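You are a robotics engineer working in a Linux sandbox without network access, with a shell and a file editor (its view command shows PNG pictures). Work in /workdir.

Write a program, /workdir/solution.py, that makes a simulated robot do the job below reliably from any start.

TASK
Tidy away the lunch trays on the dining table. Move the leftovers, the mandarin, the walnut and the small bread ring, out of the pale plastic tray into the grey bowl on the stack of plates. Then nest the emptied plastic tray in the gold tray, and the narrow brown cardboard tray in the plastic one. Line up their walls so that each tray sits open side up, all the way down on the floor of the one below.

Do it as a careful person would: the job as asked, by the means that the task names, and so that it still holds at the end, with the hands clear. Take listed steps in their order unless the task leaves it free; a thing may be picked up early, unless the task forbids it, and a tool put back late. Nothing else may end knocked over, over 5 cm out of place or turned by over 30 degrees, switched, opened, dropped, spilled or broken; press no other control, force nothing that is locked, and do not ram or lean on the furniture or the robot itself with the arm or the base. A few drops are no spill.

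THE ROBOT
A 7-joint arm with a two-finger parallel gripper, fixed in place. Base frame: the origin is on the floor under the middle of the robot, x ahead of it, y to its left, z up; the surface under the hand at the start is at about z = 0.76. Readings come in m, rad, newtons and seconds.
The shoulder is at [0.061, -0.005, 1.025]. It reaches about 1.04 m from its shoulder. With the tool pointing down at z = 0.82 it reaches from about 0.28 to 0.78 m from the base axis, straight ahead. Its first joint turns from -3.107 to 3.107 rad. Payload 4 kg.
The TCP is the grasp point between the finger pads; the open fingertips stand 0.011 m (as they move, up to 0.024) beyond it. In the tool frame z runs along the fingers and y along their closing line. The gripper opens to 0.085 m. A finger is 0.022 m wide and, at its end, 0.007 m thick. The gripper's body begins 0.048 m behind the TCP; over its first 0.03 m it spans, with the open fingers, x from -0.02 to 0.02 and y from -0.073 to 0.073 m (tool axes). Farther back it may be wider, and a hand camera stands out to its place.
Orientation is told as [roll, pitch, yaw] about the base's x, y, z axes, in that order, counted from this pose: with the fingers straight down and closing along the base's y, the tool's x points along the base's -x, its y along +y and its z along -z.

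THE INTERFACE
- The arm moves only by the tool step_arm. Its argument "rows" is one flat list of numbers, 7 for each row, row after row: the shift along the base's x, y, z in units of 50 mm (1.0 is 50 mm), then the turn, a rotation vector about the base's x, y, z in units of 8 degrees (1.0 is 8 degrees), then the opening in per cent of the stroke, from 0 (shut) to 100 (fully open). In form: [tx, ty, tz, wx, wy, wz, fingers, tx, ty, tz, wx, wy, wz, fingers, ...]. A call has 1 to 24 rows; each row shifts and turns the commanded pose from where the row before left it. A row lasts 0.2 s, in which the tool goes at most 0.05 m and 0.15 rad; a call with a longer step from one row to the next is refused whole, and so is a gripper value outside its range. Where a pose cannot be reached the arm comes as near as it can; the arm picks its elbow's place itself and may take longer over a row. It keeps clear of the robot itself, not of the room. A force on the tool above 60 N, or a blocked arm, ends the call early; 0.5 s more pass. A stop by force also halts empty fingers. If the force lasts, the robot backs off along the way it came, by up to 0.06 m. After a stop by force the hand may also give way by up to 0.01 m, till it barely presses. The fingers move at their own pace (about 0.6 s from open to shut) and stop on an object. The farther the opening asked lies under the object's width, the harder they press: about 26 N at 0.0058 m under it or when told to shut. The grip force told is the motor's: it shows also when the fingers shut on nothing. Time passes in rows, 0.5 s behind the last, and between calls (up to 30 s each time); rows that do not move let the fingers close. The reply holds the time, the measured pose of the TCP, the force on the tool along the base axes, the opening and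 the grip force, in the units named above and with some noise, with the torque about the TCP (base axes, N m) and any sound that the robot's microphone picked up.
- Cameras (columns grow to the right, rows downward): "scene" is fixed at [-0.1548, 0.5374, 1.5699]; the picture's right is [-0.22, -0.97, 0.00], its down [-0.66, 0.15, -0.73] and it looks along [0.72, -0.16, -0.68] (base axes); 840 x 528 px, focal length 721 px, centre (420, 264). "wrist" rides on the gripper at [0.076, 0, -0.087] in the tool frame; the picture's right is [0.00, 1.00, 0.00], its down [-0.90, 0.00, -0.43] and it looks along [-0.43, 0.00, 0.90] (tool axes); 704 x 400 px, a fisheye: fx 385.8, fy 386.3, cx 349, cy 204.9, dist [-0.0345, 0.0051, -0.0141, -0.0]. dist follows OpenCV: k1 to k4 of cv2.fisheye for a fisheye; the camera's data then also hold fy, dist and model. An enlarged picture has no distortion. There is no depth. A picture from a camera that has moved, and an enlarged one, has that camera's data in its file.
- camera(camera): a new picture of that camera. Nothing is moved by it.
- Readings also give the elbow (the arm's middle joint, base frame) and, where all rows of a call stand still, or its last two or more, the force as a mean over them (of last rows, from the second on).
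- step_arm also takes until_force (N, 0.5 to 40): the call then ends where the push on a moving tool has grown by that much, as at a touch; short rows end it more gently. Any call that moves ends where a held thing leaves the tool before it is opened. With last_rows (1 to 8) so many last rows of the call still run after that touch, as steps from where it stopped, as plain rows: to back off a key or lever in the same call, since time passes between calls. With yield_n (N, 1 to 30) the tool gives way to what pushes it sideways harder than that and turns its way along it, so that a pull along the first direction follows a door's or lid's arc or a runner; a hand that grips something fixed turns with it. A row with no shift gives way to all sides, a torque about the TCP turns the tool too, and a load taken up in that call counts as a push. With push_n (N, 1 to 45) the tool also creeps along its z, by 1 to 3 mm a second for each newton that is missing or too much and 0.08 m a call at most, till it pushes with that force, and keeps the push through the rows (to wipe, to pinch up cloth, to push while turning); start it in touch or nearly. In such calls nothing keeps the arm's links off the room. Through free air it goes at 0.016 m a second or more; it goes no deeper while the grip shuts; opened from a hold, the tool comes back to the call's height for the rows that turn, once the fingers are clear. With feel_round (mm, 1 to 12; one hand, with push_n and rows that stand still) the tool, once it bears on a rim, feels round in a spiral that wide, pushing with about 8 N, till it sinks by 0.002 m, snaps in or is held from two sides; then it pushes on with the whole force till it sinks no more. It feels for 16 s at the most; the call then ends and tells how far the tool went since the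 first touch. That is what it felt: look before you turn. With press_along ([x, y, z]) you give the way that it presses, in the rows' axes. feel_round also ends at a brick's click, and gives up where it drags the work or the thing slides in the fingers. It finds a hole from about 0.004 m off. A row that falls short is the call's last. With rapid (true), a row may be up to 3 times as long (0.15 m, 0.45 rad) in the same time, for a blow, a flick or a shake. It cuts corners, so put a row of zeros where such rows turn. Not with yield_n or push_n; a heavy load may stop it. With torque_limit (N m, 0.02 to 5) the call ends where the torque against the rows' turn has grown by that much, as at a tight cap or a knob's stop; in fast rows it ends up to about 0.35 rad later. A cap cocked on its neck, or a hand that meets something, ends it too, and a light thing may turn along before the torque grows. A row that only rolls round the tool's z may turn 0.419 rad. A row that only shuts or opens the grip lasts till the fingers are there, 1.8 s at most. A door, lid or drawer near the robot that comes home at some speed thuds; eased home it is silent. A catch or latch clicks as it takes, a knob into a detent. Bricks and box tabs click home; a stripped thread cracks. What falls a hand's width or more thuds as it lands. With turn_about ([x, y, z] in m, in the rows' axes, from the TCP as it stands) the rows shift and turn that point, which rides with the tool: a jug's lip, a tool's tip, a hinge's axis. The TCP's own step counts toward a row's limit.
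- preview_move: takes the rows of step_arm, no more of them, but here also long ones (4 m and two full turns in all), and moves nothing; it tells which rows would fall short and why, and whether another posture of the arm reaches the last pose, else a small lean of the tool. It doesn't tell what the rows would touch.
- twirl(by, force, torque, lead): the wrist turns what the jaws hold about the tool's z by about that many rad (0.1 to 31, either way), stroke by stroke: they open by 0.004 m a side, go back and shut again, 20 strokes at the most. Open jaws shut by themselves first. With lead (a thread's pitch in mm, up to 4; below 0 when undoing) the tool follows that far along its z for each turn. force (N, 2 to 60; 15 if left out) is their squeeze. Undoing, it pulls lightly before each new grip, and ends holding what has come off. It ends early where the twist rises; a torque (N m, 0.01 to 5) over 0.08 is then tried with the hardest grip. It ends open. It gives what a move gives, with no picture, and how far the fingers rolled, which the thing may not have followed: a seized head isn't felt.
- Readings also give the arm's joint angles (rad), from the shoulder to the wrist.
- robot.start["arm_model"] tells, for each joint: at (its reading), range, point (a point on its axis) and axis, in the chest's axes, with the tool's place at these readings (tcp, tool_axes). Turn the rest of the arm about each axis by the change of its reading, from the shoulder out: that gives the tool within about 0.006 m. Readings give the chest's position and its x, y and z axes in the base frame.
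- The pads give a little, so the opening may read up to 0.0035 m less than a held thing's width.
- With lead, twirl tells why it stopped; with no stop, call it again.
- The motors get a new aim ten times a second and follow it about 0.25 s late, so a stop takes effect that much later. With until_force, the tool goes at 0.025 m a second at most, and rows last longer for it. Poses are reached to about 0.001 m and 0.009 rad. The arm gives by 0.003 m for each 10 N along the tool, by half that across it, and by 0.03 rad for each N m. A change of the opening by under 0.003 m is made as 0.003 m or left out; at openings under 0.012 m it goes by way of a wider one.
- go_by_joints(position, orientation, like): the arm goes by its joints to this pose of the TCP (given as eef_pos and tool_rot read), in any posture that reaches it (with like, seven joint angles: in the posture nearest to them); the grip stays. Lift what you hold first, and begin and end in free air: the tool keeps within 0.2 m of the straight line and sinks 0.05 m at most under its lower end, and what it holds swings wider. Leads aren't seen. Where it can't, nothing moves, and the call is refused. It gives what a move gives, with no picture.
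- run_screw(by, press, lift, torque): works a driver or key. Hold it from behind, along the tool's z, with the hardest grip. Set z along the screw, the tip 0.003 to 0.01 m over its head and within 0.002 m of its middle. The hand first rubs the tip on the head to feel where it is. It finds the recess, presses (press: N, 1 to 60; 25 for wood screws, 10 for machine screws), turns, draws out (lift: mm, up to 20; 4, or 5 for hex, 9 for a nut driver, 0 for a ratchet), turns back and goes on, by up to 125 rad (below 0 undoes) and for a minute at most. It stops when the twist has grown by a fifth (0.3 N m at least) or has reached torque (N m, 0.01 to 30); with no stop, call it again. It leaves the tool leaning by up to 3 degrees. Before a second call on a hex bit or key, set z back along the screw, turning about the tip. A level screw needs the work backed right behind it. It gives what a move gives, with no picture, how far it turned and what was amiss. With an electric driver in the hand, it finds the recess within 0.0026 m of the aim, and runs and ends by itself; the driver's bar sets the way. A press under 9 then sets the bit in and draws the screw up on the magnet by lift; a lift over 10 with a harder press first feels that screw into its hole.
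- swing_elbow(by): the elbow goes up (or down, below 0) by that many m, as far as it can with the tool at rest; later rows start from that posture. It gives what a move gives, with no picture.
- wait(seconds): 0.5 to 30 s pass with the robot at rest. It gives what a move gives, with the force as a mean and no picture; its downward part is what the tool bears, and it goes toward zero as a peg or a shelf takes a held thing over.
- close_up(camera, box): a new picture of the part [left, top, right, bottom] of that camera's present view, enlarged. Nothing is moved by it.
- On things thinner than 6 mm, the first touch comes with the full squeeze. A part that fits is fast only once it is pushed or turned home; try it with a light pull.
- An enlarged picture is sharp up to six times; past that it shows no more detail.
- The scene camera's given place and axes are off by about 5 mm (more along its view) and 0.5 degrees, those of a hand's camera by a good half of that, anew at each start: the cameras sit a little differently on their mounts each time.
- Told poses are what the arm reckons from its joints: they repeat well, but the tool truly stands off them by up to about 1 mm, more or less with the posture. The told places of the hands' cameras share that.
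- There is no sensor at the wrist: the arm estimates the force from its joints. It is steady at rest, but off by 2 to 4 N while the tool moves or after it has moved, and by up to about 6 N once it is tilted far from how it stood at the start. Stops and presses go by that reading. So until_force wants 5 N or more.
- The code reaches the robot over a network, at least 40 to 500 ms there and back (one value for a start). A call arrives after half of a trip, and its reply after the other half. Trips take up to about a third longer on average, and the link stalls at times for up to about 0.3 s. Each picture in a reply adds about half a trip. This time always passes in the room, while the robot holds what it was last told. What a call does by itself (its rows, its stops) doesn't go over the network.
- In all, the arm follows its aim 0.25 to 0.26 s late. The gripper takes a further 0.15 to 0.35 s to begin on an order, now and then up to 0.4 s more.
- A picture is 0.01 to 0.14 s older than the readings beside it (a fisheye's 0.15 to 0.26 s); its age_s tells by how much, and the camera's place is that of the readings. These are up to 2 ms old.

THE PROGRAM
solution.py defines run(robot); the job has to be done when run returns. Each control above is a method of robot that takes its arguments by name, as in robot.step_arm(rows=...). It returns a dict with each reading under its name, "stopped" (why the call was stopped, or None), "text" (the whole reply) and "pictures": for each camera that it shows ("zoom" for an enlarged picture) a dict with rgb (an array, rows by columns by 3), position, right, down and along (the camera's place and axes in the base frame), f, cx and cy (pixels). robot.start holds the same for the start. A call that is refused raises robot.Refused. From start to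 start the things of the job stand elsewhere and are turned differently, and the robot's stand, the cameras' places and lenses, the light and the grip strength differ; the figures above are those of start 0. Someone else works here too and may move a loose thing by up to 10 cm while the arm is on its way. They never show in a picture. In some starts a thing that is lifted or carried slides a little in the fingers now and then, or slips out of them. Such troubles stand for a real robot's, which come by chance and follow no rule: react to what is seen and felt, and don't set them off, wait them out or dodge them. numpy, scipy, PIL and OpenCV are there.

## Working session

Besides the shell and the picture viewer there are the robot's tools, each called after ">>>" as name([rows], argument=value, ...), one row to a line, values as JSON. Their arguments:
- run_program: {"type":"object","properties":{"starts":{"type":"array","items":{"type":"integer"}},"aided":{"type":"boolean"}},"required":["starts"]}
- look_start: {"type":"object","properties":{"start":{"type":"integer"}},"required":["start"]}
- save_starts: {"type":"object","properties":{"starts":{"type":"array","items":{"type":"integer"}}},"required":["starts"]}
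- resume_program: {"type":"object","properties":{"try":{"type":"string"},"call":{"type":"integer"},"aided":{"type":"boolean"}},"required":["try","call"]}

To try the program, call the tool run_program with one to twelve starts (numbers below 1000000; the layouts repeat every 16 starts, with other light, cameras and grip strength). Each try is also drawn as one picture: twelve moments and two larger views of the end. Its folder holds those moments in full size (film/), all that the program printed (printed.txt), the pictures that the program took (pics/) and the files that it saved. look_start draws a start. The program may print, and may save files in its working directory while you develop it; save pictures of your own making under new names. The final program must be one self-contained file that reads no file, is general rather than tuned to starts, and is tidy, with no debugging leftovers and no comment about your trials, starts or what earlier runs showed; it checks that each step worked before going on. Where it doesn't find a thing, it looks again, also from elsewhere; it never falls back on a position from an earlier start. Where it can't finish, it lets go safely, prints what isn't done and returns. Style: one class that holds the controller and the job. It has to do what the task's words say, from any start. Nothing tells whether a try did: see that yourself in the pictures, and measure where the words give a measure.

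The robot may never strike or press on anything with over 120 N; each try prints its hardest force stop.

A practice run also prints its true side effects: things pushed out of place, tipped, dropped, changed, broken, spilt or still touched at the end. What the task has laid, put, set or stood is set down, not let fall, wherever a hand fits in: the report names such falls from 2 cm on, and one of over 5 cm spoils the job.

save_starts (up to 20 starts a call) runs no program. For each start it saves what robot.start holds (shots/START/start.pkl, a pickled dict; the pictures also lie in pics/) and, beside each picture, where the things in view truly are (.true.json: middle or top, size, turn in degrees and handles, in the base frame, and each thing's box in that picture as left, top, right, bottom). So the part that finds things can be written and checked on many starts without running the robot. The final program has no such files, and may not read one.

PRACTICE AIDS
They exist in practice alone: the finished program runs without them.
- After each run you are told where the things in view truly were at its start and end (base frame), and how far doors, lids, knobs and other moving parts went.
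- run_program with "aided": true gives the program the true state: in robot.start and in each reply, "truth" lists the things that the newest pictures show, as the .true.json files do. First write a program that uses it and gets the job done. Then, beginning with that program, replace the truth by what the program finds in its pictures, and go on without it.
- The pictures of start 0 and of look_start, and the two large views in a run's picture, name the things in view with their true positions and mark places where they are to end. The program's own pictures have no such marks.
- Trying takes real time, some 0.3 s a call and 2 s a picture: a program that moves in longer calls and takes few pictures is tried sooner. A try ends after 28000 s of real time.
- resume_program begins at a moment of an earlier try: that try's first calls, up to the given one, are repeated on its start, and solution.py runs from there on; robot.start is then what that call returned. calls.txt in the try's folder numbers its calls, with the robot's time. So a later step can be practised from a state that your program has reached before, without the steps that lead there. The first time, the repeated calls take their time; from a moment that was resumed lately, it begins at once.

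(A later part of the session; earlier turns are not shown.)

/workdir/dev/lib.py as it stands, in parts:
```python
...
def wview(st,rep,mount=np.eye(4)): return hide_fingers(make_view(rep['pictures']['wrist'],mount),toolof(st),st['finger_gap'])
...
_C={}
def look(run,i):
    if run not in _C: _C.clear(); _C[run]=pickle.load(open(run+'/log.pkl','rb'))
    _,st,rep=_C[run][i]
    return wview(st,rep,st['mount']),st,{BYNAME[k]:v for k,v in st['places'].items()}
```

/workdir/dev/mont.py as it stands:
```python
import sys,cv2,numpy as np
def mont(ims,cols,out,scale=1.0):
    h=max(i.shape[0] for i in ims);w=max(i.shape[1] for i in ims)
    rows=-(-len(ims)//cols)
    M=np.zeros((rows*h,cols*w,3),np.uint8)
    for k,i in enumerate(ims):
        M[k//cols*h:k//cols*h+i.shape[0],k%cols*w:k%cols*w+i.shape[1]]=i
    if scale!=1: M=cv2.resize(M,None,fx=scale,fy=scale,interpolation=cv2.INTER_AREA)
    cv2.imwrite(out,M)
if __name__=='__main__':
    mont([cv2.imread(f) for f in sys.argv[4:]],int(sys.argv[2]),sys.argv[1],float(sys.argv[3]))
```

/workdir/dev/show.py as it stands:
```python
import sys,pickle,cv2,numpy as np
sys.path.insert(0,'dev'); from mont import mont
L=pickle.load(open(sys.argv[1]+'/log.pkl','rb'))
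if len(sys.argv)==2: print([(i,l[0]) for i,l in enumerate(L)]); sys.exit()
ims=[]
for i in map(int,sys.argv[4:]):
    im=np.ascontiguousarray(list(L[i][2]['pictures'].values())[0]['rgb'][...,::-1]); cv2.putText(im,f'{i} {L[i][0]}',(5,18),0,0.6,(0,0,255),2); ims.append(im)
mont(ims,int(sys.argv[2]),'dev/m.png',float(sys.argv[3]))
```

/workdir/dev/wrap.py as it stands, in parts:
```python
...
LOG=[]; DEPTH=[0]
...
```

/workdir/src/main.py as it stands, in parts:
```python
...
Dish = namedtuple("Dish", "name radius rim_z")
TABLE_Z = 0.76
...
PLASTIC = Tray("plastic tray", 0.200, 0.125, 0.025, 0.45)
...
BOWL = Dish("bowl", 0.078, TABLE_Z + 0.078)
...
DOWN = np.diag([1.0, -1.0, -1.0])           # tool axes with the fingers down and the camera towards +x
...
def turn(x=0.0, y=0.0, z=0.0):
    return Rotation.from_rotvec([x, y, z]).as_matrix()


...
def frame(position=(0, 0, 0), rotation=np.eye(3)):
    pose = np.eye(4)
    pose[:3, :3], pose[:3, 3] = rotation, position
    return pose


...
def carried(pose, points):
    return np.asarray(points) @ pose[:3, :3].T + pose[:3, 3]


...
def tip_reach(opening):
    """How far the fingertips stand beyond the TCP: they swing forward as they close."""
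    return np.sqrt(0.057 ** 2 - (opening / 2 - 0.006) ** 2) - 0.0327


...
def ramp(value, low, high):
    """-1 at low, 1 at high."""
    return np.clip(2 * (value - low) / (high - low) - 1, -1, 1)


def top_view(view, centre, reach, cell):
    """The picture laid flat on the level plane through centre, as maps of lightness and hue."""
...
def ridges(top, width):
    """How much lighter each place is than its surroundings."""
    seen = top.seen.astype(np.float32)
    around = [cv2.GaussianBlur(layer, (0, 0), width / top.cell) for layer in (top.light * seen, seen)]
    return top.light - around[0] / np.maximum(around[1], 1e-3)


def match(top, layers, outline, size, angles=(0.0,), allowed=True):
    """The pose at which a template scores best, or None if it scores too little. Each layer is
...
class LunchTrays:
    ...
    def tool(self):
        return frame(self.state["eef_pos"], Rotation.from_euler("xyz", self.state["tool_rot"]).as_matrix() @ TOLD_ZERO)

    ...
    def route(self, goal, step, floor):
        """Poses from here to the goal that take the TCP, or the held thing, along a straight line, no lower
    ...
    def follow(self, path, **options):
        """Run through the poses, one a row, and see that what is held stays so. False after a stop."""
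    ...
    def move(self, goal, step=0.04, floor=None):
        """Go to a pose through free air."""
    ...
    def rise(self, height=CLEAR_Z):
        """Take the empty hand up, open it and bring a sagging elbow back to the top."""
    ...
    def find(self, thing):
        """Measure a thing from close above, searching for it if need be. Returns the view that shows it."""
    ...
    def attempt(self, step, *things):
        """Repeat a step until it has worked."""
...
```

View /workdir/dev/m.png

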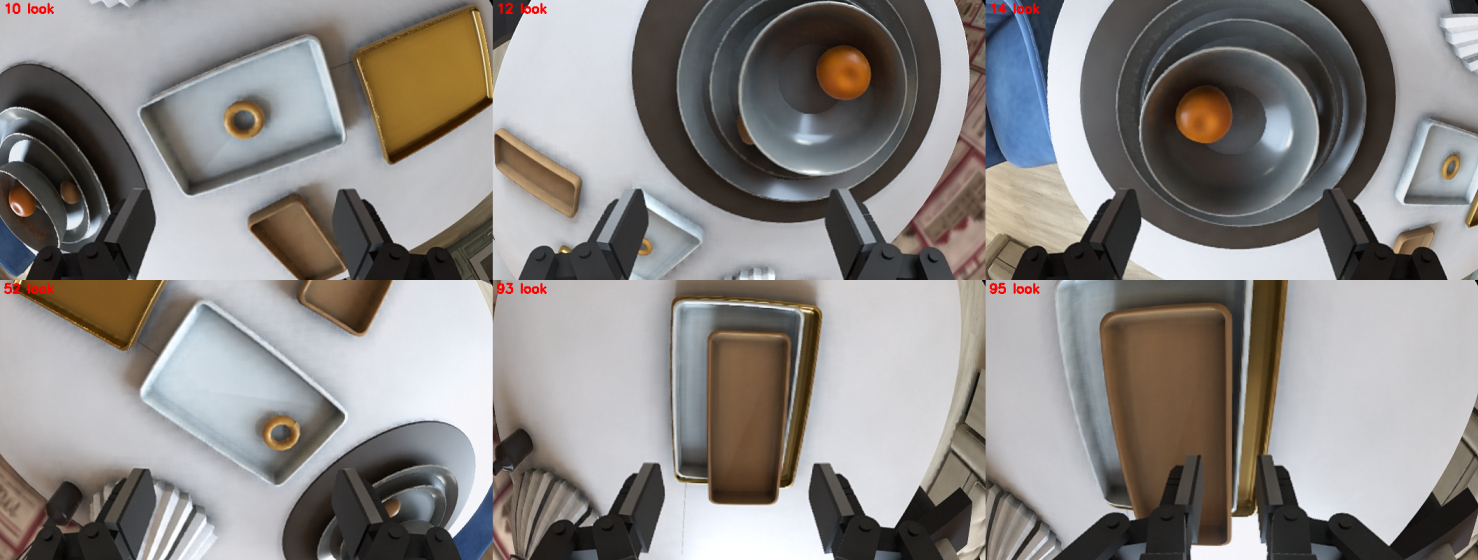

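```bash
cd /workdir && python3 - <<'E'
import json,glob,numpy as np
for s in range(16):
    fs=sorted(glob.glob(f'shots/{s}/**/*.true.json',recursive=True))
    seen={}
    for f in fs:
        d=json.load(open(f)); d=d if isinstance(d,list) else d.get('things',d)
        for o in d: seen.setdefault(o['name'],o)
    if s==0:
        for n,o in seen.items(): print(n,{k:v for k,v in o.items() if k not in('name','box')})
    b=[o for n,o in seen.items() if 'bowl' in n]
    if not b: print(s,'no bowl'); continue
    b=b[0]; bc=np.array(b.get('top',b.get('centre'))[:2]); yaw=np.radians(b.get('yaw',0)); R=np.array([[np.cos(yaw),np.sin(yaw)],[-np.sin(yaw),np.cos(yaw)]])
    print(s,bc,b.get('yaw'),[(n,np.round(R@(np.array(o.get('top',o.get('centre'))[:2])-bc),3).tolist()) for n,o in seen.items() if any(k in n for k in('plate','mat','fridge','napkin'))])
E
```

```text
mandarin {'centre': [0.58, 0.44, 0.785], 'size': [0.056, 0.056, 0.044], 'yaw': -135.0, 'tilt': 5, 'foot_top_z': [0.76, 0.81]}
laid bowl {'top': [0.373, 0.643, 0.778], 'size': [0.069, 0.069], 'yaw': -135.0}
walnut {'centre': [0.633, 0.323, 0.777], 'size': [0.038, 0.031, 0.029], 'yaw': -135.0, 'tilt': 17, 'foot_top_z': [0.757, 0.797]}
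hard bread ring {'centre': [0.608, 0.382, 0.769], 'size': [0.045, 0.039, 0.011], 'yaw': -135.0, 'tilt': 0, 'foot_top_z': [0.764, 0.775]}
fridge egg tray {'centre': [0.608, 0.382, 0.772], 'size': [0.125, 0.2, 0.025], 'yaw': -135.0, 'tilt': 0, 'foot_top_z': [0.76, 0.785]}
key tray {'top': [0.747, 0.187, 0.764], 'size': [0.212, 0.142], 'yaw': -55.0}
egg tray {'centre': [0.378, 0.219, 0.771], 'size': [0.19, 0.08, 0.022], 'yaw': -111.0, 'tilt': 0, 'foot_top_z': [0.76, 0.782]}
0 [0.373 0.643] -135.0 [('fridge egg tray', [0.018, 0.351])]
1 [0.337 0.607] -135.0 [('fridge egg tray', [0.017, 0.351])]
2 [0.266 0.678] -135.0 [('fridge egg tray', [0.018, 0.351])]
3 [0.302 0.643] -135.0 [('fridge egg tray', [0.018, 0.351])]
4 [0.302 0.643] -135.0 [('fridge egg tray', [0.018, 0.351])]
5 [0.302 0.643] -135.0 [('fridge egg tray', [0.018, 0.351])]
6 [0.618 0.191] 180.0 [('fridge egg tray', [0.018, 0.351]), ('side plate', [-0.004, 0.01]), ('dinner plate', [-0.006, 0.012]), ('round place mat', [-0.004, 0.008]), ('pleated napkin', [-0.19, 0.299])]
7 [0.302 0.643] -135.0 [('fridge egg tray', [0.018, 0.351])]
8 [0.337 0.678] -135.0 [('fridge egg tray', [0.018, 0.351])]
9 [0.302 0.643] -135.0 [('fridge egg tray', [0.018, 0.351]), ('pleated napkin', [-0.177, 0.345])]
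10 [0.618 0.241] 180.0 [('fridge egg tray', [0.018, 0.351]), ('side plate', [-0.004, 0.01]), ('dinner plate', [-0.006, 0.012]), ('round place mat', [-0.004, 0.008])]
11 [0.302 0.643] -135.0 [('fridge egg tray', [0.018, 0.351])]
12 [0.302 0.714] -135.0 [('fridge egg tray', [0.018, 0.351])]
13 [0.302 0.643] -135.0 [('fridge egg tray', [0.018, 0.351])]
14 [0.618 0.241] -180.0 [('fridge egg tray', [0.018, 0.351])]
15 [0.266 0.678] -135.0 [('fridge egg tray', [0.018, 0.351])]
```

```bash
cd /workdir && python3 - <<'E'
exec(open('dev/lib.py').read())
for run,i in (('runs/019_start41',12),('runs/019_start38',24)):
    v,st,pl=look(run,i)
    for o in _C[run][i][2]['truth']: print({k:v for k,v in o.items() if k not in('box',)})
    print()
E
python3 dev/show.py runs/019_start38 3 0.7 7 8 20 22 24 26
```

```text
{'name': 'mandarin', 'centre': [0.291, 0.668, 0.8], 'size': [0.056, 0.056, 0.044], 'yaw': 13.0, 'tilt': 168, 'foot_top_z': [0.773, 0.828]}
{'name': 'laid bowl', 'top': [0.302, 0.643, 0.778], 'size': [0.069, 0.069], 'yaw': -135.0}
{'name': 'walnut', 'centre': [0.348, 0.572, 0.781], 'size': [0.038, 0.031, 0.029], 'yaw': -166.0, 'tilt': 115, 'foot_top_z': [0.755, 0.808]}
{'name': 'hard bread ring', 'centre': [0.537, 0.382, 0.769], 'size': [0.045, 0.039, 0.011], 'yaw': -135.0, 'tilt': 0, 'foot_top_z': [0.764, 0.775]}
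{'name': 'fridge egg tray', 'centre': [0.537, 0.382, 0.773], 'size': [0.125, 0.2, 0.025], 'yaw': -135.0, 'tilt': 0, 'foot_top_z': [0.76, 0.785]}
{'name': 'key tray', 'top': [0.689, 0.182, 0.764], 'size': [0.212, 0.142], 'yaw': -39.0}
{'name': 'egg tray', 'centre': [0.39, 0.225, 0.771], 'size': [0.19, 0.08, 0.022], 'yaw': -123.0, 'tilt': 0, 'foot_top_z': [0.76, 0.782]}
{'name': 'fridge egg tray', 'top': [0.537, 0.382, 0.764], 'size': [0.117, 0.192], 'yaw': -135.0}
{'name': 'soup bowl', 'centre': [0.302, 0.643, 0.805], 'size': [0.16, 0.156, 0.066], 'yaw': -135.0, 'tilt': 0, 'foot_top_z': [0.772, 0.838]}
{'name': 'side plate', 'centre': [0.312, 0.639, 0.778], 'size': [0.21, 0.205, 0.021], 'yaw': -135.0, 'tilt': 0, 'foot_top_z': [0.768, 0.789]}
{'name': 'dinner plate', 'centre': [0.315, 0.639, 0.775], 'size': [0.28, 0.273, 0.022], 'yaw': -135.0, 'tilt': 0, 'foot_top_z': [0.764, 0.785]}
{'name': 'round place mat', 'centre': [0.31, 0.64, 0.762], 'size': [0.398, 0.398, 0.004], 'yaw': -135.0, 'tilt': 0, 'foot_top_z': [0.76, 0.764]}
{'name': 'pleated napkin', 'centre': [0.647, 0.566, 0.829], 'size': [0.088, 0.067, 0.138], 'yaw': -172.0, 'tilt': 0, 'foot_top_z': [0.76, 0.898]}
{'name': 'pleated napkin', 'centre': [0.671, 0.524, 0.829], 'size': [0.088, 0.067, 0.138], 'yaw': -127.0, 'tilt': 0, 'foot_top_z': [0.76, 0.898]}
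{'name': 'pleated napkin', 'centre': [0.7, 0.635, 0.829], 'size': [0.088, 0.067, 0.138], 'yaw': 98.0, 'tilt': 0, 'foot_top_z': [0.76, 0.898]}
{'name': 'napkin stand', 'centre': [0.708, 0.574, 0.857], 'size': [0.116, 0.116, 0.195], 'yaw': -127.0, 'tilt': 0, 'foot_top_z': [0.76, 0.955]}

{'name': 'mandarin', 'centre': [0.644, 0.203, 0.799], 'size': [0.056, 0.056, 0.044], 'yaw': 96.0, 'tilt': 5, 'foot_top_z': [0.774, 0.824]}
{'name': 'laid bowl', 'top': [0.622, 0.201, 0.778], 'size': [0.069, 0.069], 'yaw': -177.0}
{'name': 'walnut', 'centre': [0.6, 0.214, 0.791], 'size': [0.038, 0.031, 0.029], 'yaw': -13.0, 'tilt': 17, 'foot_top_z': [0.771, 0.811]}
{'name': 'hard bread ring', 'centre': [0.611, 0.067, 0.781], 'size': [0.045, 0.039, 0.011], 'yaw': -179.0, 'tilt': 24, 'foot_top_z': [0.768, 0.794]}
{'name': 'fridge egg tray', 'centre': [0.6, -0.16, 0.773], 'size': [0.125, 0.2, 0.025], 'yaw': 180.0, 'tilt': 0, 'foot_top_z': [0.76, 0.785]}
{'name': 'key tray', 'top': [0.432, -0.41, 0.764], 'size': [0.212, 0.142], 'yaw': -114.0}
{'name': 'egg tray', 'centre': [0.307, -0.084, 0.771], 'size': [0.19, 0.08, 0.022], 'yaw': 74.0, 'tilt': 0, 'foot_top_z': [0.76, 0.782]}
{'name': 'fridge egg tray', 'top': [0.6, -0.16, 0.764], 'size': [0.117, 0.192], 'yaw': 180.0}
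{'name': 'pleated napkin', 'centre': [0.795, -0.154, 0.829], 'size': [0.088, 0.067, 0.138], 'yaw': -172.0, 'tilt': 0, 'foot_top_z': [0.76, 0.898]}
{'name': 'pleated napkin', 'centre': [0.808, -0.108, 0.829], 'size': [0.088, 0.067, 0.138], 'yaw': 143.0, 'tilt': 0, 'foot_top_z': [0.76, 0.898]}
{'name': 'pleated napkin', 'centre': [0.82, -0.194, 0.829], 'size': [0.088, 0.067, 0.138], 'yaw': -127.0, 'tilt': 0, 'foot_top_z': [0.76, 0.898]}
{'name': 'napkin stand', 'centre': [0.857, -0.145, 0.857], 'size': [0.116, 0.116, 0.195], 'yaw': -172.0, 'tilt': 0, 'foot_top_z': [0.76, 0.955]}
{'name': 'pleated napkin', 'centre': [0.866, -0.207, 0.829], 'size': [0.088, 0.067, 0.138], 'yaw': -82.0, 'tilt': 0, 'foot_top_z': [0.76, 0.898]}
{'name': 'pleated napkin', 'centre': [0.894, -0.096, 0.829], 'size': [0.088, 0.067, 0.138], 'yaw': 53.0, 'tilt': 0, 'foot_top_z': [0.76, 0.898]}
{'name': 'pleated napkin', 'centre': [0.906, -0.182, 0.829], 'size': [0.088, 0.067, 0.138], 'yaw': -37.0, 'tilt': 0, 'foot_top_z': [0.76, 0.898]}
{'name': 'key tray', 'centre': [0.432, -0.41, 0.77], 'size': [0.22, 0.15, 0.02], 'yaw': -114.0, 'tilt': 0, 'foot_top_z': [0.76, 0.78]}
```

View /workdir/dev/m.png

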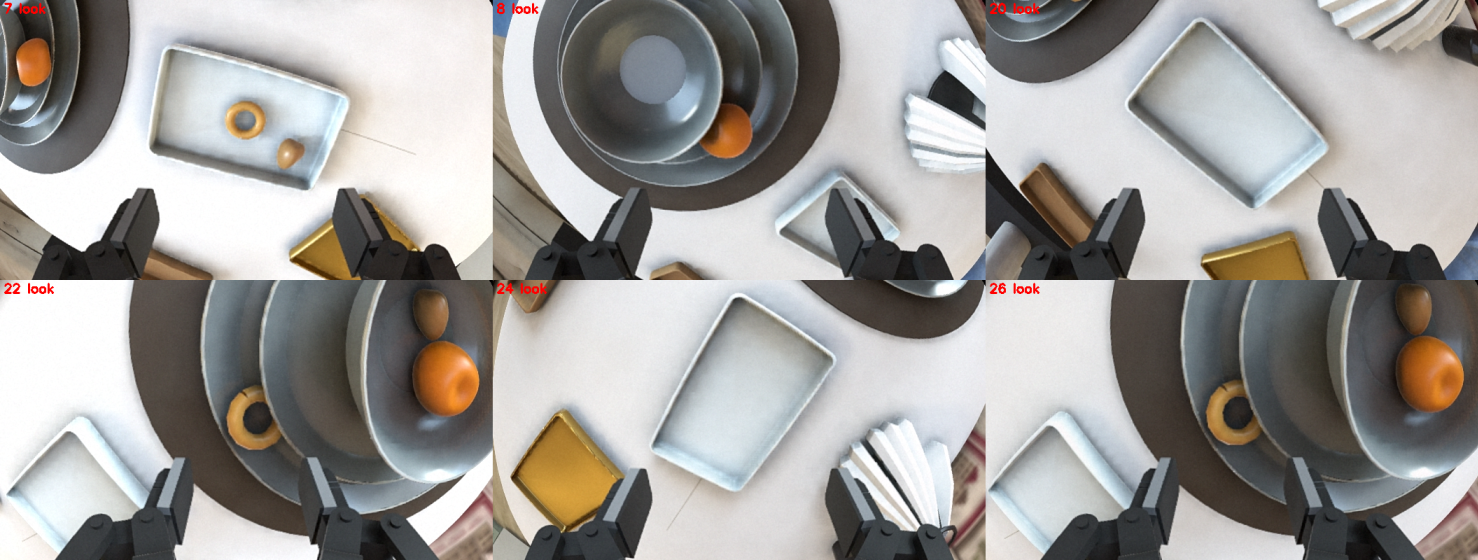

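```bash
cd /workdir && cat > dev/probe.py <<'E'

class Dev(Dev):
    def run(s):
        s.attempt(s.get_ready); s.find(BOWL)
        tr={o['name']:o for o in LOG[-1][2]['truth'] if 'centre' in o}
        c=np.array([*tr['side plate']['centre'][:2],0]); print('side',c,'dinner',tr['dinner plate']['centre'],'bowl',s.places[BOWL][:3,3])
        d=s.places[PLASTIC][:3,3]-c; b=np.arctan2(d[1],d[0]); u=np.array([np.cos(b),np.sin(b),0])
        s.opening=0.0
        for lean,rs in ((0.5,(0.078,0.084,0.09,0.096,0.101)),(0.0,(0.102,0.128,0.134,0.139,0.143,0.15,0.175))):
            R=turn(z=b)@turn(y=lean)@DOWN
            for r in rs:
                edge=np.array([0.011,0,tip_reach(0)])
                def at(z,back=0): return frame(c+u*r+(0,0,TABLE_Z+z)-R@edge,R)@frame((0,0,-back))
                if r==rs[0]: s.move(at(0.03,0.12))
                z0=0.012+max(r-0.075,0)*0.55 if lean else 0.03
                s.move(at(z0,0.012),0.015); s.move(at(z0+0.004),0.004)
                s.follow(s.route(at(0.0),0.0015,None),until_force=6)
                p=carried(s.tool(),edge)-c
                print('PROBE lean',lean,'r %.4f z %.4f'%(np.hypot(*p[:2]),p[2]-TABLE_Z),s.state['ft_force'],s.state['stopped'])
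                s.move(at(z0+0.004),0.004); s.move(at(z0,0.03),0.015)
        s.rise(); s.find(BOWL)
E
cat src/main.py dev/wrap.py dev/probe.py > solution.py
```

```text
(no output)
```

>>> run_program(starts=[6], aided=true)

```text
start 6: the program ran to its end; ended at 160 s after 77 calls; force stops 0; side effects: none; picture: runs/020_start6/film.png
truly, at the start (base frame, m): mandarin middle [0.621, -0.099, 0.785], turned 180.0 degrees; laid bowl top [0.618, 0.191, 0.778], turned 180.0 degrees; walnut middle [0.576, -0.219, 0.777], turned 180.0 degrees; hard bread ring middle [0.6, -0.16, 0.769], turned 180.0 degrees; fridge egg tray middle [0.6, -0.16, 0.772], turned 180.0 degrees; key tray top [0.432, -0.41, 0.764], turned -114.0 degrees; egg tray middle [0.307, -0.084, 0.771], turned 74.0 degrees; fridge egg tray top [0.6, -0.16, 0.764], turned 180.0 degrees; soup bowl middle [0.618, 0.191, 0.805], turned 180.0 degrees; side plate middle [0.622, 0.181, 0.779], turned 180.0 degrees; dinner plate middle [0.624, 0.179, 0.775], turned 180.0 degrees; round place mat middle [0.622, 0.183, 0.762], turned 180.0 degrees; pleated napkin middle [0.808, -0.108, 0.829], turned 143.0 degrees
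truly, at the end (base frame, m): mandarin middle [0.621, -0.099, 0.785], turned 180.0 degrees; laid bowl top [0.618, 0.187, 0.778], turned 179.0 degrees; walnut middle [0.576, -0.219, 0.777], turned 180.0 degrees; hard bread ring middle [0.6, -0.16, 0.769], turned 180.0 degrees; fridge egg tray middle [0.6, -0.16, 0.772], turned 180.0 degrees; key tray top [0.432, -0.41, 0.764], turned -114.0 degrees; egg tray middle [0.307, -0.084, 0.771], turned 74.0 degrees; fridge egg tray top [0.6, -0.16, 0.764], turned 180.0 degrees; soup bowl middle [0.618, 0.187, 0.805], turned 179.0 degrees; side plate middle [0.622, 0.177, 0.779], turned 179.0 degrees; dinner plate middle [0.624, 0.178, 0.775], turned -180.0 degrees; round place mat middle [0.622, 0.182, 0.762], turned -180.0 degrees; pleated napkin middle [0.808, -0.108, 0.829], turned 143.0 degrees; pleated napkin middle [0.795, -0.154, 0.829], turned -172.0 degrees; pleated napkin middle [0.894, -0.096, 0.829], turned 53.0 degrees; napkin stand middle [0.857, -0.145, 0.857], turned -172.0 degrees
```

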